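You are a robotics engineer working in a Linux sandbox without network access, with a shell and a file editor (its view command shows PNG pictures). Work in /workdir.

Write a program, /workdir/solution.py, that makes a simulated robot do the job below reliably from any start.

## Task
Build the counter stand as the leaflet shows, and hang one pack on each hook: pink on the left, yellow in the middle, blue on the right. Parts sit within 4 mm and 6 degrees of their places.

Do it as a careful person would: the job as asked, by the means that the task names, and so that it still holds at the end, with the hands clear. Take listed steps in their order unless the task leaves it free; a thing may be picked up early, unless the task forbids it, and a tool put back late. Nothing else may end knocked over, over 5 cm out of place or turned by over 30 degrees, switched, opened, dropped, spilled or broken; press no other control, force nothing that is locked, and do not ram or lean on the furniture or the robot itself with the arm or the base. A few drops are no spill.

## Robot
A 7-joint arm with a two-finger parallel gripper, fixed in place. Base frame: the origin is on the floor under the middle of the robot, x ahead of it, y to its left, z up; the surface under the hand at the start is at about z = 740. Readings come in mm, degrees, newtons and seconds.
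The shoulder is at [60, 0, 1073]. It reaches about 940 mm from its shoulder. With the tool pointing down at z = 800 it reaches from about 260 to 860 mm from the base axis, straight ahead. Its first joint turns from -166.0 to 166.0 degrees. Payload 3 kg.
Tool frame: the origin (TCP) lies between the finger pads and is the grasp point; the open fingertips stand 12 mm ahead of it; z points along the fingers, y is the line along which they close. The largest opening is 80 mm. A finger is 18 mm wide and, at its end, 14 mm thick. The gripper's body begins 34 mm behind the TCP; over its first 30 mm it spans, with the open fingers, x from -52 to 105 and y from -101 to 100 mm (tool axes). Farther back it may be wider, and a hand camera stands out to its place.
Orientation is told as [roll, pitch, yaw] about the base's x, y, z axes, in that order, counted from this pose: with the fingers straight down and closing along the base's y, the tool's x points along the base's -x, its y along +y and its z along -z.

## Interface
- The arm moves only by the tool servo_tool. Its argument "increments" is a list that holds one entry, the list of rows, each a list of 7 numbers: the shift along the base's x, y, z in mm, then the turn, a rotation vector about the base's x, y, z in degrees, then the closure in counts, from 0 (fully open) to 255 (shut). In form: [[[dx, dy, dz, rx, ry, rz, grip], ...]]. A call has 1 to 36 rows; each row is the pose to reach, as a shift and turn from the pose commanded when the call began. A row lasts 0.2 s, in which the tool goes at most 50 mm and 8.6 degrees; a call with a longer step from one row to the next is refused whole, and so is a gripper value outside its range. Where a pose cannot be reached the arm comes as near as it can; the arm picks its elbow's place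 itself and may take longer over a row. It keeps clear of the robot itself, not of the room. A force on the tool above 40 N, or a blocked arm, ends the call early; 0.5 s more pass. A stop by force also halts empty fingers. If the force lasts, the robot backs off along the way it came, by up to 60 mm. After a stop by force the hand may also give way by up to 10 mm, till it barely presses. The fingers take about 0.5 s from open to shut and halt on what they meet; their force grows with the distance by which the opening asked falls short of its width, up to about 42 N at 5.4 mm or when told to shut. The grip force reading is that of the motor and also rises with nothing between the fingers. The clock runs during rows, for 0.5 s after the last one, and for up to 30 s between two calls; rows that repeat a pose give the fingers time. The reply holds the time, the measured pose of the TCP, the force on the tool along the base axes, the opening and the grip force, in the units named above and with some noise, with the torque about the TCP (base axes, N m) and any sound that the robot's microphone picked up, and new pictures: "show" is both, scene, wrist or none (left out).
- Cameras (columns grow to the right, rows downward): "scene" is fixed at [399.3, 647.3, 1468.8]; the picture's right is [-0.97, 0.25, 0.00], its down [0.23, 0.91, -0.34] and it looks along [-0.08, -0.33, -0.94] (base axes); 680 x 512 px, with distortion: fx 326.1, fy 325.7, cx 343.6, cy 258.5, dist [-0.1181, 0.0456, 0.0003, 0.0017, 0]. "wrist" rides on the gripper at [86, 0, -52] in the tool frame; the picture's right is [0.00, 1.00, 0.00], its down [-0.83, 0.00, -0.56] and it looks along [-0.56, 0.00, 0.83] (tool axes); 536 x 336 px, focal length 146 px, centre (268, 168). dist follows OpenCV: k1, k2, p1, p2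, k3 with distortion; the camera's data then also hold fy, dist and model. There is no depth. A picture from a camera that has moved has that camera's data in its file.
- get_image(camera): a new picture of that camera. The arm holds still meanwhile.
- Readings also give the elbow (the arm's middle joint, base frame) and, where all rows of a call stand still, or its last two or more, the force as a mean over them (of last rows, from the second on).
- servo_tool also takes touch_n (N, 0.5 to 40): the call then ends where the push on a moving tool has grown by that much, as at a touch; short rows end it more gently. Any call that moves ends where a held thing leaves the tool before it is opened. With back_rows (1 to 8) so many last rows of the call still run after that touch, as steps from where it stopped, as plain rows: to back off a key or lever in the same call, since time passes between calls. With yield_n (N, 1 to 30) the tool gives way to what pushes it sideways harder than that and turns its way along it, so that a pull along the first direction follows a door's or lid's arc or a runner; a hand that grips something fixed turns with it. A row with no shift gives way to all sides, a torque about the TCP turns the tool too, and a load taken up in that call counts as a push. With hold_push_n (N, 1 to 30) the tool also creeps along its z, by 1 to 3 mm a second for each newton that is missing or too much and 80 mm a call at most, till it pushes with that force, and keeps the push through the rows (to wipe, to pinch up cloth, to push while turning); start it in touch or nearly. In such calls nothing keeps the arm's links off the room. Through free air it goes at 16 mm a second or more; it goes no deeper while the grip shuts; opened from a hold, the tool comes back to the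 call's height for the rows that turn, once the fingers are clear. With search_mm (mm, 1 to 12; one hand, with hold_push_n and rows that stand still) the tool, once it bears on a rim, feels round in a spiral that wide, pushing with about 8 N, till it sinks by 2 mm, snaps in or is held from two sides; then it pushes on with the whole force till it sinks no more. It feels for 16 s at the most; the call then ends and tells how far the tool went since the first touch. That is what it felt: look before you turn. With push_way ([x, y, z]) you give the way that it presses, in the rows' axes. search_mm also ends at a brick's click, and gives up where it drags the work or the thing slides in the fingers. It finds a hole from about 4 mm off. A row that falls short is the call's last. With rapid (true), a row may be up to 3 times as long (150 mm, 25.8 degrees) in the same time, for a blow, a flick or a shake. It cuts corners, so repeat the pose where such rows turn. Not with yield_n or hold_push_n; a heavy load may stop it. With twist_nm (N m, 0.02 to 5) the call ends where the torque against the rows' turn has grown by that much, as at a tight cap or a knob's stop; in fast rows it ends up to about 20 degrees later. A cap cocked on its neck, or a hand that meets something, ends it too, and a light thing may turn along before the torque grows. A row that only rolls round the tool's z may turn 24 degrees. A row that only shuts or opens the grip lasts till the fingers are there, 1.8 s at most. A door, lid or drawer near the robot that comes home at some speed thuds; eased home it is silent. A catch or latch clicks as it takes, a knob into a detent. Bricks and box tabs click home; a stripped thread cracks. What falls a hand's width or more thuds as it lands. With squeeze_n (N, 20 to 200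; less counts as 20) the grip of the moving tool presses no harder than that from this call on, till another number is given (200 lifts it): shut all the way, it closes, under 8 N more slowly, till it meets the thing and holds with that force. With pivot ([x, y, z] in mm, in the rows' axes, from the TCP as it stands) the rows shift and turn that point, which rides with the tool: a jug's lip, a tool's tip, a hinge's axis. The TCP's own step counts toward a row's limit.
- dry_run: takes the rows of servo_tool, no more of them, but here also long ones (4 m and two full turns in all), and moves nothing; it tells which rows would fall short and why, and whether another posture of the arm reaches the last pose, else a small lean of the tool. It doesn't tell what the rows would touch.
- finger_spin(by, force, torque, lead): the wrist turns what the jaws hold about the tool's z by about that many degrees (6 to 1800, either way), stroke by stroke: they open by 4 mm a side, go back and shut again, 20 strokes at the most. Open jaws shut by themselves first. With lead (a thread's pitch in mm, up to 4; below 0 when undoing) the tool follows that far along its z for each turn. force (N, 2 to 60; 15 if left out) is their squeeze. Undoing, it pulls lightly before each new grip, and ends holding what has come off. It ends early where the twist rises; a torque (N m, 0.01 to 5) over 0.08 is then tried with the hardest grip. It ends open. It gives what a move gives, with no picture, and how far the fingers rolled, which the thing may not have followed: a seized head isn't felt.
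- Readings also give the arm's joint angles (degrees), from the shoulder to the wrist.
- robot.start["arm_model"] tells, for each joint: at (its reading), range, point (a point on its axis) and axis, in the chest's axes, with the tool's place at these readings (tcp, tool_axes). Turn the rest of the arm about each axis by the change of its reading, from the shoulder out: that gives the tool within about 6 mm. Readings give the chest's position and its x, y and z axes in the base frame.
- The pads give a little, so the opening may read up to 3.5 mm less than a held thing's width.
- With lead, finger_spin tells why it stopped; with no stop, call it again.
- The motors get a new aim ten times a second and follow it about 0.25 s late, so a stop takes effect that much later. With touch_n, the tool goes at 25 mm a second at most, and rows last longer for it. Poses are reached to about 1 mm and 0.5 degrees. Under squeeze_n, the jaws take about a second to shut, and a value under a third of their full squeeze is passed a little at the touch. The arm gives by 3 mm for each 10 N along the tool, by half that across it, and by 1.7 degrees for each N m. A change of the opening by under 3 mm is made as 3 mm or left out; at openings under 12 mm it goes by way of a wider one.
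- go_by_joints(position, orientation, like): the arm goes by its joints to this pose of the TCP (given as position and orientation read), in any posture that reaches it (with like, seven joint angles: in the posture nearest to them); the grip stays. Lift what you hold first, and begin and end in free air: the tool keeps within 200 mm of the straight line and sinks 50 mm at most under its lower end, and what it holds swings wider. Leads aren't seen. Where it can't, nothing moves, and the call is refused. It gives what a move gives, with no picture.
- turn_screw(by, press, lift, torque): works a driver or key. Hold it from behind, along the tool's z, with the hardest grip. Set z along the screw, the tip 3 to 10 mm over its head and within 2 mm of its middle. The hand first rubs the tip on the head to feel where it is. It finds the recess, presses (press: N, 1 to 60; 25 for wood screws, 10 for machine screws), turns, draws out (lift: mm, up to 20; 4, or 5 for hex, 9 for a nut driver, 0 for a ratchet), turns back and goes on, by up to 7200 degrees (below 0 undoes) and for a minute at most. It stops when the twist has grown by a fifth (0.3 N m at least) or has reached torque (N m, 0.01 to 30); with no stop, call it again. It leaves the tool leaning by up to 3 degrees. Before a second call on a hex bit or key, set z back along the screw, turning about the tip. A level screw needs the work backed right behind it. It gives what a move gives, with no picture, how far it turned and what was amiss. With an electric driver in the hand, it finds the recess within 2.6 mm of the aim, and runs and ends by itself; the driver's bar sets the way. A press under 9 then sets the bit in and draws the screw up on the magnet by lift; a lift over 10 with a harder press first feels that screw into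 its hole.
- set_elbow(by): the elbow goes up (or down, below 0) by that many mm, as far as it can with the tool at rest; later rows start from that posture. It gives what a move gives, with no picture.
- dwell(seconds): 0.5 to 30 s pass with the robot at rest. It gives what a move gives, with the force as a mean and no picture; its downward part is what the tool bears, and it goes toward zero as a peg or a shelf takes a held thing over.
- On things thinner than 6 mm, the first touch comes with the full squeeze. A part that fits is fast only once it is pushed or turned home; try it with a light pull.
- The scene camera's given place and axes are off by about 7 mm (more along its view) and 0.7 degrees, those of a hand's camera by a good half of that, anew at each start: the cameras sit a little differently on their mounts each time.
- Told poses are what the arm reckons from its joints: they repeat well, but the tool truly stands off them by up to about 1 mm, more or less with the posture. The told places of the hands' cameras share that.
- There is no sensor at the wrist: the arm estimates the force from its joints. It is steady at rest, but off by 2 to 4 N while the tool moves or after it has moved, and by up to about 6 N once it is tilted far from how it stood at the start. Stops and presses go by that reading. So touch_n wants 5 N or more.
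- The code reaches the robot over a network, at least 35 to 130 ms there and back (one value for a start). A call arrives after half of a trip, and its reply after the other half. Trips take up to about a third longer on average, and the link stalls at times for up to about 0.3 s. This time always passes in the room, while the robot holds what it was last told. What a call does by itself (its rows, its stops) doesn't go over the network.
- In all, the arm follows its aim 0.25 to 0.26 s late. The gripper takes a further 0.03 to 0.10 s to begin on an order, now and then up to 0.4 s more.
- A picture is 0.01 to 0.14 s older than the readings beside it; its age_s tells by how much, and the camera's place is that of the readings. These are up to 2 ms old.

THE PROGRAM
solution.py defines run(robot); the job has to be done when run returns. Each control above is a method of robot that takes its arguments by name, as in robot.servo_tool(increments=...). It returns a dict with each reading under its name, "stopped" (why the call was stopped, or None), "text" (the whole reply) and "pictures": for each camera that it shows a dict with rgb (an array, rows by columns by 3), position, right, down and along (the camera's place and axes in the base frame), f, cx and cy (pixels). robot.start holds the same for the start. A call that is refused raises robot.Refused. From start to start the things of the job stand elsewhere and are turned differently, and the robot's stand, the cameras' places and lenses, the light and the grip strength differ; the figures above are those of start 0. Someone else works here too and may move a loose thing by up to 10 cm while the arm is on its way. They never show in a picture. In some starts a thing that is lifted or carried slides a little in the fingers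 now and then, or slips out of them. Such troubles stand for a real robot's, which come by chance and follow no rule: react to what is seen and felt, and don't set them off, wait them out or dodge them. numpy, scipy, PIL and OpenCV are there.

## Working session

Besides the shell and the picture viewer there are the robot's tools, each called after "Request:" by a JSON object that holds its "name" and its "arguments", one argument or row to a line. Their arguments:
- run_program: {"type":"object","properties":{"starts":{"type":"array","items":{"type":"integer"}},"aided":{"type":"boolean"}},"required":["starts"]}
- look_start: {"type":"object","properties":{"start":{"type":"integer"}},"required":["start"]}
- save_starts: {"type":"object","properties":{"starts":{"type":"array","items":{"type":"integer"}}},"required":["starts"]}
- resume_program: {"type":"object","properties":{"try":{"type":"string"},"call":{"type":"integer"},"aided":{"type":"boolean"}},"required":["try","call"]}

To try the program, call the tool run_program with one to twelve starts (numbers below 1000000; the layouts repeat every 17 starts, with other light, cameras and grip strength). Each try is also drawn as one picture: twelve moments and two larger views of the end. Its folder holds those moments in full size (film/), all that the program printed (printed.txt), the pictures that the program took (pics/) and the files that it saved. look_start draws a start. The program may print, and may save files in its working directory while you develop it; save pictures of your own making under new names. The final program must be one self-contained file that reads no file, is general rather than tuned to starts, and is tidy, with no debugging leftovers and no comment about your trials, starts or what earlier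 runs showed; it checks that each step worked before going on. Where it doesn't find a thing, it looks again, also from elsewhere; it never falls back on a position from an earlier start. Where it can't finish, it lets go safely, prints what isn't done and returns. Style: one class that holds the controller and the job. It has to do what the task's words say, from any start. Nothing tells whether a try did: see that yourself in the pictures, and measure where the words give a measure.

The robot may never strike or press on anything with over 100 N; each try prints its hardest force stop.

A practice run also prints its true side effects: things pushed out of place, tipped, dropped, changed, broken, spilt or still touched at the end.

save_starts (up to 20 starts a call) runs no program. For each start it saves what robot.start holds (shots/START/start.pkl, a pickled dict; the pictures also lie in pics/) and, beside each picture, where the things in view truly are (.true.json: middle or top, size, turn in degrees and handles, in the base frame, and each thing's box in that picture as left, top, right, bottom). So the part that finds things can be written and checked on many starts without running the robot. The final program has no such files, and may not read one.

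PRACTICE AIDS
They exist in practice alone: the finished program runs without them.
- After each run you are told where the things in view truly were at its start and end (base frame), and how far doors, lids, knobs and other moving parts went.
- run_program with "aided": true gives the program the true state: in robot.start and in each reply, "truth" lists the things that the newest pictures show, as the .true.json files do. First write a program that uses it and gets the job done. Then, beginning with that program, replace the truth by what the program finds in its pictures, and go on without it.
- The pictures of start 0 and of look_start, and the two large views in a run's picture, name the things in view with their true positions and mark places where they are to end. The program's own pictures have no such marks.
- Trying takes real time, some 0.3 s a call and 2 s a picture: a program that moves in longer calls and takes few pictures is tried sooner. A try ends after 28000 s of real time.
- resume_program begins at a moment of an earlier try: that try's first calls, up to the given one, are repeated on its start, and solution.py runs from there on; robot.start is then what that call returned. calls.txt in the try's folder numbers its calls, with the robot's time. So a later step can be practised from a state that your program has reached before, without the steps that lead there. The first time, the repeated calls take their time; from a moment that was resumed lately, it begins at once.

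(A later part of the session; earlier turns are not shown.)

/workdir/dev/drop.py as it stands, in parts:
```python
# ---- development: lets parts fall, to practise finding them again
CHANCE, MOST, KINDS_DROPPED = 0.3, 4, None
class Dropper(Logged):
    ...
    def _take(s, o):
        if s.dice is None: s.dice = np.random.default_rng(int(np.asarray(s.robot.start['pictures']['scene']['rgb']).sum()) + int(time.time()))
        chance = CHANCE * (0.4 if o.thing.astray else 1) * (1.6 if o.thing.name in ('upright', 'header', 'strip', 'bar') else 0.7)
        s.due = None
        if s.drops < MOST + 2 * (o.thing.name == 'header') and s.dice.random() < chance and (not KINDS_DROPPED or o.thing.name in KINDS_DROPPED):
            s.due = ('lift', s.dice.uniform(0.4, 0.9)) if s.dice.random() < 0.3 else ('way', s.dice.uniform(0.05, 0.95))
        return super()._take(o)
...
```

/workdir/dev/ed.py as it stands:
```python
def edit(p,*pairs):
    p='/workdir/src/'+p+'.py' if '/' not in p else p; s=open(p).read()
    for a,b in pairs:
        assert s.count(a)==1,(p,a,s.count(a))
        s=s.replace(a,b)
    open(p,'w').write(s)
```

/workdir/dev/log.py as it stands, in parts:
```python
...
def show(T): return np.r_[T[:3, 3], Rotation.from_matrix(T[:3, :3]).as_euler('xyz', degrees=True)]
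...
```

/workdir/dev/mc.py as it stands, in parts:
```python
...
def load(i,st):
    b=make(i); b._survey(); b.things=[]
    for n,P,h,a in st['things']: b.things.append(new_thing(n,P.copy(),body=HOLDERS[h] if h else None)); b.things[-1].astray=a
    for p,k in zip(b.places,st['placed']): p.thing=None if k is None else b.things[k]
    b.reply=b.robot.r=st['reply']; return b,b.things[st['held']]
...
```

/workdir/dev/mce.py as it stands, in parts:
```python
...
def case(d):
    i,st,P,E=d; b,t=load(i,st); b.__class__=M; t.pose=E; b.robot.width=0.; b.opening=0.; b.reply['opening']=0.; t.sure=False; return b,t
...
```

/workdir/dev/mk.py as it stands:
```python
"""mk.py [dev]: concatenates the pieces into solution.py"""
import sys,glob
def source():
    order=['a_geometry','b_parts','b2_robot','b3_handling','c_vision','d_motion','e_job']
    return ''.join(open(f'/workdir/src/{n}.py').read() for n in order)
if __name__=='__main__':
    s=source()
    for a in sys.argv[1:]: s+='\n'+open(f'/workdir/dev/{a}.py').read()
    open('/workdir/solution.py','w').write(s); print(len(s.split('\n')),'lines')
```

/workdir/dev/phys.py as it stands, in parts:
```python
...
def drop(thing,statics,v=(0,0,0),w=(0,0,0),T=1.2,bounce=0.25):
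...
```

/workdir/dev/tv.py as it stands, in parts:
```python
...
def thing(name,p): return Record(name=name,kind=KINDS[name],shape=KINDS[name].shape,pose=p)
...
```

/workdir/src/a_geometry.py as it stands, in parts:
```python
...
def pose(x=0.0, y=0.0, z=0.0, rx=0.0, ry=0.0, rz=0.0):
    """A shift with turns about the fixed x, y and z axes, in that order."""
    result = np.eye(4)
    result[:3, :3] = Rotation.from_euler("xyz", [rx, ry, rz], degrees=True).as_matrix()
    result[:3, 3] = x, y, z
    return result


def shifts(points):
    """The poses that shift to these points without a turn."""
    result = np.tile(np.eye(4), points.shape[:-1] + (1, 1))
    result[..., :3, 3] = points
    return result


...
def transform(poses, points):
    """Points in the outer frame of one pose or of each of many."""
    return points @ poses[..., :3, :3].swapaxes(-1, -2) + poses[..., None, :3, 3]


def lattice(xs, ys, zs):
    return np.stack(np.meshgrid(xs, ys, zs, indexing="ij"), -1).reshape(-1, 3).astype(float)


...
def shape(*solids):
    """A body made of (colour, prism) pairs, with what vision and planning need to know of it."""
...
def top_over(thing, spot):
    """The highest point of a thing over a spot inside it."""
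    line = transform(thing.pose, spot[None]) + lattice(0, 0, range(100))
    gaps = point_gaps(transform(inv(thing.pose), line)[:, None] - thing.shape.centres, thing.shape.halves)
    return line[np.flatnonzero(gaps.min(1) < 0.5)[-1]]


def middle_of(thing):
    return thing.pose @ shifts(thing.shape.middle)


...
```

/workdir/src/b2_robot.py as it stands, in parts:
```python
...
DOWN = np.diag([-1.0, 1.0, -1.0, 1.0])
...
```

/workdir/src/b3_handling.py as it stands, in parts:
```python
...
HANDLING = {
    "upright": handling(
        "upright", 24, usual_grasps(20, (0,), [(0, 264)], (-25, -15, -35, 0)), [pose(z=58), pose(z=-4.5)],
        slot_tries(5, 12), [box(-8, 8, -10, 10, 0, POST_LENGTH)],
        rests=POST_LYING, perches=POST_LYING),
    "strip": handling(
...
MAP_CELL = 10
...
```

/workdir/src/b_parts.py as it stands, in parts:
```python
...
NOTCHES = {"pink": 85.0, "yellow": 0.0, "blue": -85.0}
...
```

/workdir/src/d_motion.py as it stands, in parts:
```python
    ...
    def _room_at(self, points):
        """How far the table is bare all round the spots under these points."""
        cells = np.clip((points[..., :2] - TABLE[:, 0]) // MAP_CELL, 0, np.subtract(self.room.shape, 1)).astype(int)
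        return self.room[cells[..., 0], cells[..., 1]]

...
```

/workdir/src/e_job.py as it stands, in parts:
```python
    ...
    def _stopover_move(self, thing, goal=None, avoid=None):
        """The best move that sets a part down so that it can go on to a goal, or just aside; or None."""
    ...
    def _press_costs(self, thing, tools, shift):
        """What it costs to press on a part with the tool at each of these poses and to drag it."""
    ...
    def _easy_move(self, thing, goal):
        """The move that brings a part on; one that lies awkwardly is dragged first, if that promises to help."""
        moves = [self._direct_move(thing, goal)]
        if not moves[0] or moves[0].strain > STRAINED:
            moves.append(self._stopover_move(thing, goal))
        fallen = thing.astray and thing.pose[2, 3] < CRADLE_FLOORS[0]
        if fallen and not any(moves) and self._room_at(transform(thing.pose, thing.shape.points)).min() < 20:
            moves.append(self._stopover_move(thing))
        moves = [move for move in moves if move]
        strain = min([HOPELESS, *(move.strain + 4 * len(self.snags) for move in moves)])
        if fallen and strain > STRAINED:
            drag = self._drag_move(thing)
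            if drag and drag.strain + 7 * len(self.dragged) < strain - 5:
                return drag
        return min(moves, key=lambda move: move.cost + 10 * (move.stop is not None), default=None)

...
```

```bash
cd /workdir/dev; export OMP_NUM_THREADS=1; (timeout 560 python3 mce.py 2 0 216 upright > /tmp/f1.txt 2>&1 &  timeout 560 python3 mce.py 2 0 0 135 137 157 159 29 > /tmp/f2.txt 2>&1; timeout 300 python3 mce.py 1 0 36 upright strip header >> /tmp/f2.txt 2>&1; wait); cat /tmp/f1.txt /tmp/f2.txt | cut -c1-190
```

```text
OK  1 upright#0 L4 [70,59,14] -x0 DRAG[17,-10] up:101(t22) ->[-210,-132,8] DRAG[17,-10] DRAG[40,-69] stuck8 up:100(t22) ->[-210,-132,8] DRAG[0,-130] stuck5 up:100(t22) ->[-21 100s
OK  3 upright#1 L4 [-74,-280,96] +x39 up:1(t78) 1s
OK  38 upright#0 L12 [-81,-259,93] -y29 up:7(t29) ba:2(t0) 4s
OK  41 upright#1 L12 [-113,-140,29] -x6 up:15(t6) ba:2(t0) 3s
OK  74 upright#0 L3 [-53,131,30] +y3 up:9(t3) 2s
OK  75 upright#0 L3 [201,-151,10] +y0 up:15(t0) 3s
OK  77 upright#1 L3 [-114,41,37] -x10 up:11(t31) 3s
OK  111 upright#0 L1 [63,171,31] -y9 up:6(t9) 2s
OK  112 upright#1 L1 [-71,-193,32] -y18 up:8(t31) 2s
OK  146 upright#0 L7 [-81,-217,87] +y27 up:3(t77) 3s
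OK  147 upright#0 L7 [108,163,10] +y0 up:14(t0) 2s
OK  182 upright#0 L0 [-32,199,37] -y6 up:7(t6) 2s
OK  183 upright#0 L0 [57,-25,21] +y16 up:17(t16) 2s
OK  135 hook#12 L1 [-75,-219,7] -z28 DRAG[-10,-17] DRAG[-65,113] stuck2 DRAG[-65,113] stuck0 DRAG[-17,10] stuck7 DRAG[40,-69] ho:218(t8) ->[-231,18,20] ho:28(t30) ->[0,-143,3 45s
BAD 137 hook#13 L1 [-22,-195,7] +y5 DRAG[10,-17] !5 stuck1 DRAG[10,-17] stuck0 DRAG[10,-17] stuck0 DRAG[10,-17] stuck0 DRAG[10,-17] stuck0 DRAG[10,-17] stuck0 DRAG[10,-17] st 126s
BAD 157 hook#5 L7 [43,38,15] -y19 [no hook] BLIND [no hook] 10s
BAD 159 hook#6 L7 [-52,-18,21] +y0 [no hook] [no hook] 11s
OK  29 blue#14 L4 [-75,-279,7] -x3 DRAG[10,-17] DRAG[0,-80] DRAG[0,-45] DRAG[-10,-17] DRAG[17,-10] bl:9(t0s) 35s
OK  0 upright#0 L7 [-62,286,62] -x16 up:7(t16) ->[-213,-126,9] DRAG[20,0] up:29(t22) 37s
OK  1 upright#0 L7 [73,-51,14] -x0 DRAG[20,0] up:29(t22) 22s
OK  4 strip#2 L7 [-76,3,20] -x17 DRAG[39,-23] st:17(t0s) ->[9,155,300] !6 st:0(t90) 20s
OK  5 strip#2 L7 [-95,331,25] +z1 st:3(t1) 2s
OK  34 header#17 L7 [-76,429,12] -x18 DRAG[0,45] he:18(t0s) ->[30,-122,300] he:2(t90) 18s
OK  35 header#17 L7 [-81,297,21] +x0 he:14(t0s) ->[30,-122,300] he:2(t90) 7s
```

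```bash
cd /workdir/dev; export OMP_NUM_THREADS=1; timeout 500 python3 why.py 2 1 2>&1 | cut -c1-330
```

```text
1 [-530.  150.  333.]
   upright [ 70.  59.  14.  92.  90. 175.] lift True takes 0 99 direct None stop None -> (array([ 17., -10.,   0.]), 14, -5)
   upright [ 87.  49.  14.  90.  90. 174.] lift True takes 39 14 direct None stop None -> False
   upright [-210.   10.   14.  151.   90. -119.] lift True takes 68 16 direct None stop None -> (array([ 17., -10.,   0.]), 15, -7)
   upright [-193.    0.   14.  103.   90. -167.] lift True takes 78 16 direct None stop None -> (array([ 40., -69.,   0.]), 15, -4)
   upright [-161.  -55.   14.   96.   90. -174.] lift True takes 80 14 direct None stop None -> False
   upright [-210.   10.   14.  154.   90. -116.] lift True takes 68 16 direct None stop None -> (array([  -0., -130.,    0.]), 14, -3)
   upright [-210.  -55.   14.  -77.   90.   13.] lift True takes 75 15 direct None stop None -> False
   upright [-210.   10.   14.  -77.   90.   13.] lift True takes 68 16 direct None stop None -> None
   upright [-210.   10.   14.  -77.   90.   13.] lift True takes 68 16 direct 16/16 stop 16/22 -> False
True DRAG[17, -10] up:101(t22) ->[-210, -132, 8] DRAG[17, -10] DRAG[40, -69] stuck8 up:100(t22) ->[-210, -132, 8] DRAG[0, -130] stuck5 up:100(t22) ->[-210, -132, 8] up:16(t22)
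```

```bash
cd /workdir/dev; ./py <<'E'
from ed import edit
edit('e_job',('''        if fallen and not any(moves) and self._room_at(transform(thing.pose, thing.shape.points)).min() < 20:
            moves.append(self._stopover_move(thing))
''','''        if fallen and not any(moves):
            if self._room_at(transform(thing.pose, thing.shape.points)).min() >= MAP_CELL:
                return None
            moves.append(self._stopover_move(thing))
'''))
E
export OMP_NUM_THREADS=1; timeout 500 python3 why.py 2 1 2>&1 | cut -c1-330; (nohup python3 mc.py 6 3 > /tmp/mc3.txt 2>&1 &) ; sleep 420; wc -l /tmp/mc3.txt
```

```text
1 [-530.  150.  333.]
   upright [ 70.  59.  14.  92.  90. 175.] lift True takes 0 99 direct None stop None -> (array([ 17., -10.,   0.]), 14, -5)
   upright [ 87.  49.  14.  91.  90. 174.] lift True takes 39 14 direct None stop None -> None
   upright [ 87.  49.  14.  91.  90. 174.] lift True takes 14 17 direct None stop 17/23 -> False
True DRAG[17, -10] up:23(t22) ->[0, -2, 307] up:0(t65)
224 /tmp/mc3.txt
```

```bash
cd /workdir/dev; export OMP_NUM_THREADS=1; tail -2 /tmp/mc3.txt; pgrep -f mc.py; (python3 mce.py 3 0 112 > /tmp/e1.txt 2>&1 &  python3 mce.py 3 112 230 > /tmp/e2.txt 2>&1; wait)
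```

```text
15 header [-164.  386.  321.] [-155.  371.   21.   81.  -86.    0.] 0.7s
15 header [-75. 386.  58.] [-78. 382.  21.  88. -90.   0.] 0.4s
Still running in the background as job /tmp/bash_jobs.1000/b7507e9eabe7 (pid 11775).
```

```bash
cat /tmp/e1.txt /tmp/e2.txt | cut -c1-3 | sort | uniq -c; cat /tmp/e1.txt /tmp/e2.txt | grep -v '^OK' | cut -c1-170
```

```text
      9 BAD
    201 OK 
BAD 87 hook#6 L2 [-52,-236,12] -z38 bl:6 ->[32,-122,306] pi:6 ->[0,103,306] FAULT[  97.  -39. -120.  106.  -32.   77. -160.] FAULT[  97.  -39. -120.  106.  -32.   77. -16
BAD 134 hook#12 L7 [142,35,7] -y5 !2 [no hook] !2 [no hook] 9s
BAD 165 yellow#9 L1 [-32,12,20] -x0 [no yellow] [no yellow] 11s
BAD 169 hook#11 L1 [-53,-75,109] +x39 ho:47(t95) NOWAY NOWAY [NFW] ho:61(t95) NOWAY NOWAY [NFW] ho:75(t95) NOWAY NOWAY [NFW] ho:89(t95) NOWAY NOWAY [NFW] ho:103(t95) NOWA
BAD 192 hook#5 L15 [13,80,20] -y5 ho:3 ->[-180,10,18] ho:2(t19) [no hook] NOWAY NOWAY BLIND [no hook] 41s
BAD 196 blue#7 L15 [-30,-80,20] -x0 NOWAY [no blue] [no blue] 13s
BAD 201 yellow#9 L15 [-38,-2,20] -x0 [no yellow] [no yellow] 12s
BAD 206 hook#12 L15 [153,81,7] -z30 DRAG[0,20] NOWAY [NFW] DRAG[0,20] DRAG[0,-20] DRAG[0,20] DRAG[0,-20] DRAG[0,20] DRAG[0,-20] DRAG[0,20] DRAG[0,-20] DRAG[0,20] DRAG[0,-
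BAD 212 pink#15 L15 [-66,52,63] +y42 DRAG[0,20] DRAG[0,130] stuck0 DRAG[0,130] stuck0 DRAG[0,80] stuck0 DRAG[0,130] stuck0 DRAG[0,80] stuck0 DRAG[0,-45] stuck2 DRAG[0,130
```

```bash
cd /workdir/dev; ./py <<'E'
from why import *
for seed,ids in ((3,(165,196,201,134,192)),(2,(157,159))):
    D=pickle.load(open('/tmp/drops_%d.pkl'%seed,'rb'))
    for k in ids:
        b,t=case(D[k]); t.sure=t.astray=True
        spots=HANDLING[t.name].spots
        if t.name in NOTCHES: spots=lattice(0,(-26,0,26),(6,20,45,66,87))
        tops=np.array([top_over(t,s) for s in spots])
        P=np.array([pose(ry=p,rz=y,rx=r)@DOWN@pose(x=9*np.sign(p),z=-12) for y in range(0,360,15) for p in (0,15,-15,-25,30,45,52,60,68) for r in (0,-12,12)])
        tools=(shifts(tops)[:,None]@P).reshape(-1,4,4)
        c=np.concatenate([b._press_costs(t,x,np.zeros(3)) for x in np.array_split(tools,1+len(tools)//1000)])
        print(k,t.name,show(middle_of(t)).round(),'shoulder',show(inv(b.frame)@shifts(b.arm.points[1]))[:2].round(),np.isfinite(c).sum(),[(round(c[i]),show(tools[i]@DOWN).round().astype(int).tolist()) for i in np.argsort(c)[:3] if c[i]<np.inf])
E
```

```text
165 yellow [-32.  12.  20. -86.  90. -82.] shoulder [-547.    8.] 0 []
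196 blue [ -30.  -80.   20.  168.   90. -178.] shoulder [-647.  108.] 0 []
201 yellow [-38.  -2.  20.  -6.  90. -14.] shoulder [-647.  108.] 5 [(10, [-65, 2, 41, 0, 45, 180]), (14, [-78, -22, 35, 0, -25, 0]), (15, [-67, 2, 41, 0, 52, 180])]
134 hook [142.  35.   7. -90.  -5.  58.] shoulder [-648.   58.] 4 [(11, [151, 62, 33, -12, 30, -120]), (11, [144, 19, 24, 12, 15, -60]), (12, [144, 19, 24, -12, -15, 120])]
192 hook [ 13.  80.  20. -90.  -5. 100.] shoulder [-647.  108.] 0 []
157 hook [ 43.  38.  15. -90. -19. 142.] shoulder [-648.   58.] 1 [(3, [59, 42, 29, -12, -25, 150])]
159 hook [-52. -18.  21.  90.  -0. 117.] shoulder [-648.   58.] 2 [(16, [-63, -37, 40, 0, 45, 180]), (17, [-59, 13, 45, 12, 45, 180])]
```

```bash
cd /workdir/dev; ./py <<'E'
from ed import edit
edit('/workdir/dev/drop.py',("CHANCE, MOST, KINDS_DROPPED = 0.3, 4, None","CHANCE, MOST, KINDS_DROPPED = 0.24, 5, None"),(" * (1.6 if o.thing.name in ('upright', 'header', 'strip', 'bar') else 0.7)",""),("s.dice.random() < 0.3","s.dice.random() < 0.2"))
E
python3 mk.py log drop
```

```text
1950 lines
```

Request:
{"name": "run_program", "arguments": {
  "starts": [1,2,7,13,15,16],
  "aided": true
}}

```text
start 1: the program ran to its end; ended at 1619 s after 720 calls; force stops 0; side effects: none; picture: runs/019_start1/film.png
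truly, at the start (base frame, mm): stand upright middle [672.0, 247.0, 890.0], turned -45.0 degrees; stand upright middle [728.0, 191.0, 890.0], turned -45.0 degrees; notched bar middle [234.0, 496.0, 759.0], turned 45.0 degrees; display hook middle [586.0, 197.0, 781.0], turned -45.0 degrees; hair clip pack middle [546.0, 23.0, 794.0], turned -45.0 degrees; display hook middle [615.0, 169.0, 781.0], turned -45.0 degrees; hair band pack middle [602.0, -34.0, 794.0], turned -45.0 degrees; display hook middle [643.0, 141.0, 781.0], turned -45.0 degrees; hair pin pack middle [489.0, 79.0, 794.0], turned -45.0 degrees; notched bar middle [199.0, 531.0, 759.0], turned 45.0 degrees; display hook middle [671.0, 112.0, 781.0], turned -45.0 degrees; hair clip pack middle [643.0, 7.0, 794.0], turned -45.0 degrees; display hook middle [699.0, 84.0, 781.0], turned -45.0 degrees; hair band pack middle [530.0, 120.0, 794.0], turned -45.0 degrees; display hook middle [728.0, 56.0, 781.0], turned -45.0 degrees; hair pin pack middle [587.0, 64.0, 794.0], turned -45.0 degrees
truly, at the end (base frame, mm): stand upright middle [349.0, 476.0, 896.0], turned -45.0 degrees; stand upright middle [547.0, 278.0, 896.0], turned -45.0 degrees; notched bar middle [442.0, 372.0, 980.0], turned -45.0 degrees; display hook middle [423.0, 352.0, 984.0], turned -45.0 degrees; hair clip pack middle [359.0, 409.0, 930.0], turned -45.0 degrees; display hook middle [424.0, 354.0, 862.0], turned -45.0 degrees; hair band pack middle [420.0, 348.0, 930.0], turned -45.0 degrees; display hook middle [484.0, 294.0, 862.0], turned -45.0 degrees; hair pin pack middle [480.0, 289.0, 930.0], turned 135.0 degrees; notched bar middle [443.0, 373.0, 858.0], turned 135.0 degrees; display hook middle [364.0, 414.0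, 862.0], turned -45.0 degrees; hair clip pack middle [359.0, 411.0, 808.0], turned -45.0 degrees; display hook middle [363.0, 412.0, 984.0], turned -45.0 degrees; hair band pack middle [421.0, 350.0, 808.0], turned -45.0 degrees; display hook middle [483.0, 292.0, 984.0], turned -45.0 degrees; hair pin pack middle [480.0, 289.0, 808.0], turned -45.0 degrees
The stand is built and the packs hang on their hooks.
real 1665 cpu 251 calls 721 #79 the bar slipped out of the fingers #115 the bar slipped out of the fingers #212 the hook slipped out of the fingers #279 the hook slipped out of the fingers #440 the blue slipped out of the fingers

start 2: the program ran to its end; ended at 2566 s after 1051 calls; force stops 12, the hardest at 40 N; side effects: none; picture: runs/019_start2/film.png
truly, at the start (base frame, mm): stand upright middle [600.0, -300.0, 890.0], turned -90.0 degrees; stand upright middle [600.0, -380.0, 890.0], turned -90.0 degrees; notched bar middle [328.0, -39.0, 751.0], turned -81.0 degrees; display hook middle [504.0, -275.0, 781.0], turned -90.0 degrees; hair clip pack middle [352.0, -370.0, 794.0], turned -90.0 degrees; display hook middle [504.0, -315.0, 781.0], turned -90.0 degrees; hair band pack middle [352.0, -450.0, 794.0], turned -90.0 degrees; display hook middle [504.0, -355.0, 781.0], turned -90.0 degrees; hair pin pack middle [352.0, -290.0, 794.0], turned -90.0 degrees; notched bar middle [476.0, 455.0, 751.0], turned 153.0 degrees; display hook middle [504.0, -395.0, 781.0], turned -90.0 degrees; hair clip pack middle [410.0, -450.0, 794.0], turned -90.0 degrees; display hook middle [504.0, -435.0, 781.0], turned -90.0 degrees; hair band pack middle [410.0, -290.0, 794.0], turned -90.0 degrees; display hook middle [504.0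, -475.0, 781.0], turned -90.0 degrees; hair pin pack middle [410.0, -370.0, 794.0], turned -90.0 degrees
truly, at the end (base frame, mm): stand upright middle [533.0, 90.0, 896.0], turned -90.0 degrees; stand upright middle [533.0, -190.0, 896.0], turned -90.0 degrees; notched bar middle [526.0, -49.0, 980.0], turned -90.0 degrees; display hook middle [498.0, -50.0, 984.0], turned -90.0 degrees; hair clip pack middle [493.0, 36.0, 930.0], turned -90.0 degrees; display hook middle [500.0, -50.0, 862.0], turned -90.0 degrees; hair band pack middle [494.0, -50.0, 808.0], turned -90.0 degrees; display hook middle [500.0, -135.0, 862.0], turned -90.0 degrees; hair pin pack middle [483.0, -338.0, 747.0], turned -180.0 degrees; notched bar middle [527.0, -50.0, 858.0], turned 90.0 degrees; display hook middle [500.0, 35.0, 862.0], turned -90.0 degrees; hair clip pack middle [494.0, 36.0, 808.0], turned -90.0 degrees; display hook middle [498.0, 36.0, 984.0], turned -90.0 degrees; hair band pack middle [493.0, -51.0, 930.0], turned 90.0 degrees; display hook middle [498.0, -134.0, 984.0], turned -90.0 degrees; hair pin pack middle [494.0, -135.0, 808.0], turned -90.0 degrees
Not done: blue pack.
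real 2527 cpu 414 calls 1052 #159 the pink slipped out of the fingers #309 the hook slipped out of the fingers #379 the blue slipped out of the fingers #934 the yellow slipped out of the fingers

start 7: the program ran to its end; ended at 2839 s after 1251 calls; force stops 1, the hardest at 40 N; side effects: none; picture: runs/019_start7/film.png
truly, at the start (base frame, mm): stand upright middle [778.0, 283.0, 890.0], turned -45.0 degrees; stand upright middle [834.0, 226.0, 890.0], turned -45.0 degrees; notched bar middle [340.0, 531.0, 759.0], turned 45.0 degrees; display hook middle [692.0, 233.0, 781.0], turned -45.0 degrees; hair clip pack middle [652.0, 58.0, 794.0], turned -45.0 degrees; display hook middle [721.0, 204.0, 781.0], turned -45.0 degrees; hair band pack middle [709.0, 1.0, 794.0], turned -45.0 degrees; display hook middle [749.0, 176.0, 781.0], turned -45.0 degrees; hair pin pack middle [595.0, 115.0, 794.0], turned -45.0 degrees; notched bar middle [305.0, 566.0, 759.0], turned 45.0 degrees; display hook middle [777.0, 148.0, 781.0], turned -45.0 degrees; hair clip pack middle [750.0, 42.0, 794.0], turned -45.0 degrees; display hook middle [805.0, 120.0, 781.0], turned -45.0 degrees; hair band pack middle [636.0, 156.0, 794.0], turned -45.0 degrees; display hook middle [834.0, 91.0, 781.0], turned -45.0 degrees; hair pin pack middle [693.0, 99.0, 794.0], turned -45.0 degrees
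truly, at the end (base frame, mm): stand upright middle [455.0, 511.0, 896.0], turned -45.0 degrees; stand upright middle [653.0, 313.0, 896.0], turned -45.0 degrees; notched bar middle [550.0, 408.0, 858.0], turned -45.0 degrees; display hook middle [530.0, 387.0, 984.0], turned -45.0 degrees; hair clip pack middle [465.0, 444.0, 930.0], turned -45.0 degrees; display hook middle [470.0, 449.0, 862.0], turned -45.0 degrees; hair band pack middle [525.0, 384.0, 930.0], turned -45.0 degrees; display hook middle [590.0, 327.0, 984.0], turned -45.0 degrees; hair pin pack middle [587.0, 323.0, 930.0], turned -45.0 degrees; notched bar middle [549.0, 406.0, 980.0], turned -45.0 degrees; display hook middle [530.0, 389.0, 862.0], turned -45.0 degrees; hair clip pack middle [465.0, 445.0, 808.0], turned -45.0 degrees; display hook middle [470.0, 447.0, 984.0], turned -45.0 degrees; hair band pack middle [527.0, 385.0, 808.0], turned -45.0 degrees; display hook middle [591.0, 328.0, 862.0], turned -45.0 degrees; hair pin pack middle [587.0, 323.0, 808.0], turned -46.0 degrees
The stand is built and the packs hang on their hooks.
real 2663 cpu 404 calls 1252 #30 the upright slipped out of the fingers #133 the upright slipped out of the fingers #203 the hook slipped out of the fingers #272 the hook slipped out of the fingers

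start 13: the program ran to its end; ended at 12570 s after 6515 calls; force stops 0; side effects: hs hook02 on the floor; picture: runs/019_start13/film.png
truly, at the start (base frame, mm): stand upright middle [742.0, 247.0, 890.0], turned -45.0 degrees; stand upright middle [799.0, 191.0, 890.0], turned -45.0 degrees; notched bar middle [617.0, 436.0, 751.0], turned -41.0 degrees; display hook middle [657.0, 197.0, 781.0], turned -45.0 degrees; hair clip pack middle [617.0, 23.0, 794.0], turned -45.0 degrees; display hook middle [685.0, 169.0, 781.0], turned -45.0 degrees; hair band pack middle [673.0, -34.0, 794.0], turned -45.0 degrees; display hook middle [714.0, 141.0, 781.0], turned -45.0 degrees; hair pin pack middle [560.0, 79.0, 794.0], turned -45.0 degrees; notched bar middle [289.0, 508.0, 759.0], turned 46.0 degrees; display hook middle [742.0, 112.0, 781.0], turned -45.0 degrees; hair clip pack middle [714.0, 7.0, 794.0], turned -45.0 degrees; display hook middle [770.0, 84.0, 781.0], turned -45.0 degrees; hair band pack middle [601.0, 120.0, 794.0], turned -45.0 degrees; display hook middle [798.0, 56.0, 781.0], turned -45.0 degrees; hair pin pack middle [658.0, 63.0, 794.0], turned -45.0 degrees
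truly, at the end (base frame, mm): stand upright middle [420.0, 476.0, 896.0], turned -45.0 degrees; stand upright middle [619.0, 279.0, 896.0], turned -45.0 degrees; notched bar middle [516.0, 373.0, 858.0], turned 135.0 degrees; display hook middle [435.0, 412.0, 984.0], turned -45.0 degrees; hair clip pack middle [430.0, 409.0, 930.0], turned -45.0 degrees; display hook middle [460.0, 382.0, 763.0], turned -168.0 degrees; hair band pack middle [673.0, -34.0, 794.0], turned -45.0 degrees; hair pin pack middle [552.0, 290.0, 930.0], turned -45.0 degrees; notched bar middle [514.0, 372.0, 980.0], turned -45.0 degrees; display hook middle [443.0, 405.0, 868.0], turned -45.0 degrees; hair clip pack middle [435.0, 399.0, 813.0], turned -41.0 degrees; display hook middle [555.0, 293.0, 984.0], turned -45.0 degrees; hair band pack middle [601.0, 120.0, 794.0], turned -45.0 degrees; display hook middle [554.0, 296.0, 868.0], turned -45.0 degrees; hair pin pack middle [549.0, 294.0, 813.0], turned -45.0 degrees; price strip middle [456.0, 313.0, 772.0], turned 135.0 degrees
Not done: hook, hook, hook, yellow pack, hook, yellow pack.
real 13137 cpu 1300 calls 6516 #63 the upright slipped out of the fingers #95 the upright slipped out of the fingers #171 the strip slipped out of the fingers #234 the strip slipped out of the fingers #265 the bar is no longer where it was #400 the hook did not go into its place #494 the hook did not go into its place #536 the hook slipped out of the fingers

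start 15: the program ran to its end; ended at 3934 s after 1705 calls; force stops 0; side effects: hs bar1 on the floor; picture: runs/019_start15/film.png
truly, at the start (base frame, mm): stand upright middle [813.0, 247.0, 890.0], turned -45.0 degrees; stand upright middle [870.0, 191.0, 890.0], turned -45.0 degrees; notched bar middle [375.0, 496.0, 759.0], turned 45.0 degrees; display hook middle [728.0, 197.0, 781.0], turned -45.0 degrees; hair clip pack middle [687.0, 23.0, 794.0], turned -45.0 degrees; display hook middle [756.0, 169.0, 781.0], turned -45.0 degrees; hair band pack middle [744.0, -34.0, 794.0], turned -45.0 degrees; display hook middle [784.0, 141.0, 781.0], turned -45.0 degrees; hair pin pack middle [631.0, 79.0, 794.0], turned -45.0 degrees; notched bar middle [193.0, 689.0, 751.0], turned 57.0 degrees; display hook middle [813.0, 113.0, 781.0], turned -45.0 degrees; hair clip pack middle [785.0, 7.0, 794.0], turned -45.0 degrees; display hook middle [841.0, 84.0, 781.0], turned -45.0 degrees; hair band pack middle [672.0, 120.0, 794.0], turned -45.0 degrees; display hook middle [869.0, 56.0, 781.0], turned -45.0 degrees; hair pin pack middle [728.0, 64.0, 794.0], turned -45.0 degrees
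truly, at the end (base frame, mm): stand upright middle [490.0, 476.0, 896.0], turned -45.0 degrees; stand upright middle [688.0, 278.0, 896.0], turned -45.0 degrees; notched bar middle [586.0, 373.0, 858.0], turned -45.0 degrees; display hook middle [728.0, 197.0, 781.0], turned -45.0 degrees; hair clip pack middle [687.0, 23.0, 794.0], turned -45.0 degrees; display hook middle [506.0, 413.0, 862.0], turned -45.0 degrees; hair band pack middle [744.0, -34.0, 794.0], turned -45.0 degrees; display hook middle [664.0, 339.0, 755.0], turned -44.0 degrees; hair pin pack middle [631.0, 79.0, 794.0], turned -45.0 degrees; display hook middle [595.0, 405.0, 763.0], turned 15.0 degrees; hair clip pack middle [502.0, 410.0, 808.0], turned -45.0 degrees; display hook middle [567.0, 353.0, 862.0], turned -45.0 degrees; hair band pack middle [563.0, 350.0, 808.0], turned -45.0 degrees; display hook middle [627.0, 293.0, 862.0], turned -45.0 degrees; hair pin pack middle [623.0, 289.0, 808.0], turned -45.0 degrees; price strip middle [525.0, 314.0, 772.0], turned 135.0 degrees
Not done: bar, hook, hook, hook, blue pack, pink pack, yellow pack.
real 3520 cpu 506 calls 1706 #57 the strip slipped out of the fingers #93 the strip slipped out of the fingers #207 the hook slipped out of the fingers #301 the arm was stopped on its way #418 the arm was stopped on its way #472 the arm was stopped on its way #506 the bar is no longer in its place #621 the bar did not go into its place

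start 16: the program ran to its end; ended at 1994 s after 866 calls; force stops 1, the hardest at 45 N; side effects: none; picture: runs/019_start16/film.png
truly, at the start (base frame, mm): stand upright middle [742.0, 247.0, 890.0], turned -45.0 degrees; stand upright middle [799.0, 191.0, 890.0], turned -45.0 degrees; notched bar middle [381.0, 526.0, 751.0], turned 48.0 degrees; display hook middle [657.0, 197.0, 781.0], turned -45.0 degrees; hair clip pack middle [617.0, 23.0, 794.0], turned -45.0 degrees; display hook middle [685.0, 169.0, 781.0], turned -45.0 degrees; hair band pack middle [673.0, -34.0, 794.0], turned -45.0 degrees; display hook middle [714.0, 141.0, 781.0], turned -45.0 degrees; hair pin pack middle [560.0, 79.0, 794.0], turned -45.0 degrees; notched bar middle [279.0, 517.0, 759.0], turned 46.0 degrees; display hook middle [742.0, 113.0, 781.0], turned -45.0 degrees; hair clip pack middle [714.0, 7.0, 794.0], turned -45.0 degrees; display hook middle [770.0, 84.0, 781.0], turned -45.0 degrees; hair band pack middle [601.0, 120.0, 794.0], turned -45.0 degrees; display hook middle [798.0, 56.0, 781.0], turned -45.0 degrees; hair pin pack middle [658.0, 64.0, 794.0], turned -45.0 degrees
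truly, at the end (base frame, mm): stand upright middle [419.0, 476.0, 896.0], turned -45.0 degrees; stand upright middle [617.0, 278.0, 896.0], turned -45.0 degrees; notched bar middle [515.0, 373.0, 858.0], turned -45.0 degrees; display hook middle [434.0, 412.0, 984.0], turned -45.0 degrees; hair clip pack middle [430.0, 408.0, 930.0], turned -45.0 degrees; display hook middle [495.0, 354.0, 862.0], turned -45.0 degrees; hair band pack middle [673.0, -34.0, 794.0], turned -45.0 degrees; display hook middle [601.0, 312.0, 761.0], turned -20.0 degrees; hair pin pack middle [551.0, 287.0, 930.0], turned -45.0 degrees; notched bar middle [514.0, 371.0, 980.0], turned -45.0 degrees; display hook middle [435.0, 414.0, 862.0], turned -45.0 degrees; hair clip pack middle [429.0, 409.0, 808.0], turned -45.0 degrees; display hook middle [555.0, 292.0, 984.0], turned -45.0 degrees; hair band pack middle [492.0, 350.0, 808.0], turned -45.0 degrees; display hook middle [555.0, 293.0, 862.0], turned -45.0 degrees; hair pin pack middle [550.0, 290.0, 808.0], turned -45.0 degrees
Not done: hook, yellow pack.
real 1952 cpu 285 calls 867 #29 the fingers met something on their way to the bar #80 the upright slipped out of the fingers #126 the arm was stopped on its way #159 the upright slipped out of the fingers #236 the strip slipped out of the fingers #361 the fingers met something on their way to the bar #424 the hook slipped out of the fingers #494 the hook slipped out of the fingers
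```

```bash
cd /workdir; ls; ls src dev; wc -l src/*; cat dev/mk.py dev/log.py dev/drop.py dev/ev.sh dev/ls.sh
```

```text
dev
pics
runs
shots
solution.py
src
start0
v
dev:
all.pkl
arm.py
b1.pkl
b2.pkl
b3.pkl
cs.py
drop.py
ed.py
ev.sh
ex1.py
ex2.py
ex3.py
ex_base.py
fake.py
fitlib.py
gd.py
ge.py
h1.py
lib.py
log.py
loose.pkl
ls.sh
m_base.py
m_parts.py
mc.py
mce.py
mk.py
ms.py
o2
off.py
phys.py
py
r1.py
r2.py
replay.py
resume.py
rt.py
slides.py
src_v1
src_v2
srch.py
st.py
stray.py
t1.py
t2.py
t3.py
t4.py
t5.py
t6.py
tv.py
ub.pkl
why.py
x1.py

src:
a_geometry.py
b2_robot.py
b3_handling.py
b_parts.py
c_vision.py
d_motion.py
e_job.py
  245 src/a_geometry.py
   40 src/b2_robot.py
  186 src/b3_handling.py
  141 src/b_parts.py
  391 src/c_vision.py
  224 src/d_motion.py
  604 src/e_job.py
 1831 total
"""mk.py [dev]: concatenates the pieces into solution.py"""
import sys,glob
def source():
    order=['a_geometry','b_parts','b2_robot','b3_handling','c_vision','d_motion','e_job']
    return ''.join(open(f'/workdir/src/{n}.py').read() for n in order)
if __name__=='__main__':
    s=source()
    for a in sys.argv[1:]: s+='\n'+open(f'/workdir/dev/{a}.py').read()
    open('/workdir/solution.py','w').write(s); print(len(s.split('\n')),'lines')
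# ---- development wrapper
import pickle, time, traceback, warnings
warnings.simplefilter('ignore')
np.set_printoptions(precision=1, suppress=True, linewidth=200)
LOG = []
MEASURE = True
def show(T): return np.r_[T[:3, 3], Rotation.from_matrix(T[:3, :3]).as_euler('xyz', degrees=True)]
def note(*a):
    LOG.append(' '.join(str(x) for x in a))
USUAL = ('clock', 'position', 'orientation', 'ft_force', 'ft_torque', 'opening', 'finger_force', 'joint angles', 'elbow', 'chest position', 'chest axes', 'mean force', "joints allow a turn about the tool's z of", 'stops so far')
class Tape:
    def __init__(s, robot):
        s.robot, s.start, s.Refused, s.tape, s.b, s.pics = robot, robot.start, robot.Refused, [], None, 0
        s.keep('start', {}, robot.start)
    def keep(s, name, k, r):
        r = dict(r)
        if r.get('pictures'):
            r['pictures'] = {c: dict(p, rgb=cv2.imencode('.png', np.asarray(p['rgb']))[1].tobytes()) for c, p in r['pictures'].items()}
        s.tape.append((name, k, r))
    def __getattr__(s, name):
        def call(**k):
            r = getattr(s.robot, name)(**k); s.keep(name, k, r); n = len(s.tape) - 1
            if name == 'get_image':
                s.truth = r.get('truth', []); note('  #%d photo' % n); return r
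            extra = [l[:150] for l in r['text'].split('\n') if l.split(':')[0] not in USUAL]
            T = inv(s.b.frame) @ s.b._tool_in_robot(r) @ DOWN
            note('  #%d %.0fs' % (n, r['clock']), name if name != 'servo_tool' else ('feel' if 'touch_n' in k else 'move'), show(T), 'F', r['ft_force'], 'op', r['opening'], 'q3 %.0f q4 %.0f q6 %.0f' % tuple(np.array(r['joint angles'])[[2, 3, 5]]), *extra)
            return r
        return call
class Logged(StandBuilder):
    def true(s, thing):
        c = transform(s.frame @ thing.pose, thing.shape.middle[None])[0]
        T = sorted(getattr(s.robot, 'truth', []), key=lambda t: norm(t['centre'] - c))[:1]
        return ' '.join('| truth-est %s tilt %s' % ((t['centre'] - c) @ s.frame[:3, :3], t['tilt']) for t in T if norm(t['centre'] - c) < 60)
    def _survey(s):
        super()._survey()
        note('SURVEY frame', show(s.frame), 'eye', difference(np.eye(4), s.eye))
        for th in s.things[1:]:
            if th.name != 'holder': note('   ', th.name, '%.2f' % th.score, show(th.pose), '' if th.sure else 'UNSURE')
    def _measure(s, thing, views, *a, **k):
        before = thing.pose; r = super()._measure(thing, views, *a, **k)
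        note('    fit', thing.name, '%.2f' % s._match(thing, views), show(thing.pose), 'moved', difference(before, thing.pose), s.true(thing)); return r
    def _gauge(s, view):
        before = s.grip; super()._gauge(view); d = difference(before, s.grip); m = transform(s.grip @ inv(before), np.zeros((1, 3)))[0]
        note('    gauge', s.held.name, '%.2f' % s._match(s.held, [view]), 'slide', m, d[3:], s.true(s.held), 'SLID' if norm(m) > 3.5 else '')
    def _doubt(s, thing):
        note('DOUBT', thing.name, show(thing.pose)); super()._doubt(thing)
    def _find_fallen(s, name, views, *a):
        f = super()._find_fallen(name, views, *a)
        note('    search', name, len(views), *['%.2f %s %s' % (t.score, show(t.pose).round().astype(int).tolist(), s.true(t) if t is f[0] else '') for t in f[:2]]); return f
    def _locate(s, thing):
        note('LOCATE', thing.name, 'from call', len(s.robot.tape)); s.robot.states[len(s.robot.tape)] = snapshot(s)
        n = len(s.things); super()._locate(thing)
        note('FOUND' if len(s.things) == n else 'NOTFOUND', thing.name, '%.2f' % s.things[-1].score, show(s.things[-1].pose))
    def _choose(s, place):
        s.robot.states[len(s.robot.tape)] = snapshot(s); return super()._choose(place)
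    def _take(s, o):
        T = o.thing.pose @ pose(rz=o.flip) @ o.grasp.pose
        note('TAKE', o.thing.name, show(o.thing.pose), 'tool', show(T @ DOWN), 'w', o.grasp.width, 'roll', o.roll, 'cost %.1f' % o.cost, 'sink' if o.grasp.sink else '', 'astray' if o.thing.astray else ''); return super()._take(o)
    def _drag(s, o):
        note('DRAG', o.thing.name, show(o.thing.pose), 'tool', show(o.tool @ DOWN), 'by', o.shift[:2], 'strain %.0f cost %.1f' % (o.strain, o.cost)); return super()._drag(o)
    def _put(s, place):
        note('PUT', place.name, show(s._goal(place))); return super()._put(place)
    def _set_down(s, stop):
        note('SETDOWN', s.held.name, show(stop)); return super()._set_down(stop)
    def _plan(s, goal):
        c = super()._plan(goal)
        if c is None: note('NOWAY', show(s.tool @ DOWN), show(goal @ DOWN)); s.robot.states['noway%d' % len(s.robot.tape)] = dict(snapshot(s), goal=goal)
        return c
    def _inspect(s):
        super()._inspect(); h = s.places[-1].thing
        if h and s.inspected and MEASURE:
            t = new_thing('header', h.pose); vs = s._look_from(stations((-30, 150, 400, -10, 90), (-60, 0, 400, -10, 0), (-30, -150, 400, -10, -90), (0, 0, 410, 0, 90), (0, 0, 410, 0, -90)))
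            keep = s.things; s.things = [x for x in keep if x is not h]; s._fit(t, vs, middle_of(t), (3, 3, 3, 1, 5, 1)); s.things = keep
            note('HEADER middle', show(middle_of(t)), len(vs), '%.2f' % s._match(t, vs))
    def _attempt(s, step):
        ok = super()._attempt(step)
        if not ok: note('MISHAP', s.mishap); s.robot.events.append('#%d %s' % (len(s.robot.tape) - 1, s.mishap))
        return ok
def snapshot(s):
    d = {k: getattr(s, k) for k in ('frame', 'eye', 'mount', 'white', 'table_tint', 'hand_rim', 'opening', 'grip', 'held_width')}
    index = lambda x: next((k for k, t in enumerate(s.things) if t is x), None)
    return dict(d, room=s.room.astype(np.uint8), things=[(t.name, t.pose.copy(), t.sure, t.astray, next((n for n in HOLDERS if HOLDERS[n] is t.shape), None)) for t in s.things],
                placed=[index(p.thing) for p in s.places], held=index(s.held), snags=list(s.snags), dragged=list(s.dragged))
Builder = Logged
def run(robot):
    tape = Tape(robot); tape.states = {}; tape.events = []; b = Builder(tape); tape.b = b; t = time.time()
    try: b.build()
    except Exception:
        note(traceback.format_exc()); print(traceback.format_exc()[-300:])
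        try: tape.get_image(camera='wrist'); tape.get_image(camera='scene')
        except Exception: pass
    note('real %.0f cpu %.0f' % (time.time() - t, time.process_time())); print(LOG[-1], 'calls', len(tape.tape), *tape.events[:8])
    open('log.txt', 'w').write('\n'.join(LOG) + '\n'); pickle.dump(tape.tape, open('tape.pkl', 'wb')); pickle.dump(tape.states, open('states.pkl', 'wb'))
# ---- development: lets parts fall, to practise finding them again
CHANCE, MOST, KINDS_DROPPED = 0.24, 5, None
class Dropper(Logged):
    dice, drops, due = None, 0, None
    def _take(s, o):
        if s.dice is None: s.dice = np.random.default_rng(int(np.asarray(s.robot.start['pictures']['scene']['rgb']).sum()) + int(time.time()))
        chance = CHANCE * (0.4 if o.thing.astray else 1)
        s.due = None
        if s.drops < MOST + 2 * (o.thing.name == 'header') and s.dice.random() < chance and (not KINDS_DROPPED or o.thing.name in KINDS_DROPPED):
            s.due = ('lift', s.dice.uniform(0.4, 0.9)) if s.dice.random() < 0.2 else ('way', s.dice.uniform(0.05, 0.95))
        return super()._take(o)
    def _servo(s, poses, **o):
        if s.held and s.due and len(poses) > 4 and (s.due[0] == 'lift') == ('touch_n' in o):
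            k = int(len(poses) * s.due[1]); s.due = None; s.drops += 1; held, s.held = s.held, None
            steps = difference(s._tool_in_robot(s.reply), s.frame @ poses[[min(j, k) for j in range(min(k + 1, 34))]])
            wide = round(255 * (1 - min(s.held_width + 8, 80) / 80))
            s.reply = s.robot.servo_tool(increments=[[[*st, wide if j >= len(steps) - 1 else 255] for j, st in enumerate(steps.tolist())] + [[*steps[-1], wide]]])
            note('DROP', held.name, show(s.tool @ s.grip))
            s.reply = s.robot.servo_tool(increments=[[[0] * 6 + [wide]] * 2])
            s.held = held; return super()._servo(np.array([s.tool] * 3))
        return super()._servo(poses, **o)
Builder = Dropper
#!/bin/bash
# ev.sh RUN START : the events of a run, without the plain takes and puts
grep -v '^  #\|^    fit\|^    gauge\|^    [a-z]* 0\.\|^SURVEY\|^DOUBT\|^PUT' /workdir/runs/$(printf %03d $1)_start$2/log.txt | grep -v '^TAKE.*[0-9]  *$' | sed 's/  */ /g; s/, /,/g; s/\.[0-9] / /g; s/\.[0-9]\]/]/g; s/\. / /g; s/\.\]/]/g; s/\[ /[/g; s/ \]/]/g; s/-0\b/0/g; s/\(w [0-9]*\)\.[0-9]*/\1/; s/truth-est/err/; s/ from call / #/' | cut -c1-${3:-130}
#!/bin/bash
# ls.sh RUN START FROM TO : log lines between two call numbers
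awk -v a=$3 -v b=$4 '/^  #[0-9]+/{n=substr($1,2)+0} n>=a&&n<=b' /workdir/runs/$(printf %03d $1)_start$2/log.txt | sed 's/  */ /g; s/ q3.*q6 [-0-9]*//' | cut -c1-${5:-170}
```

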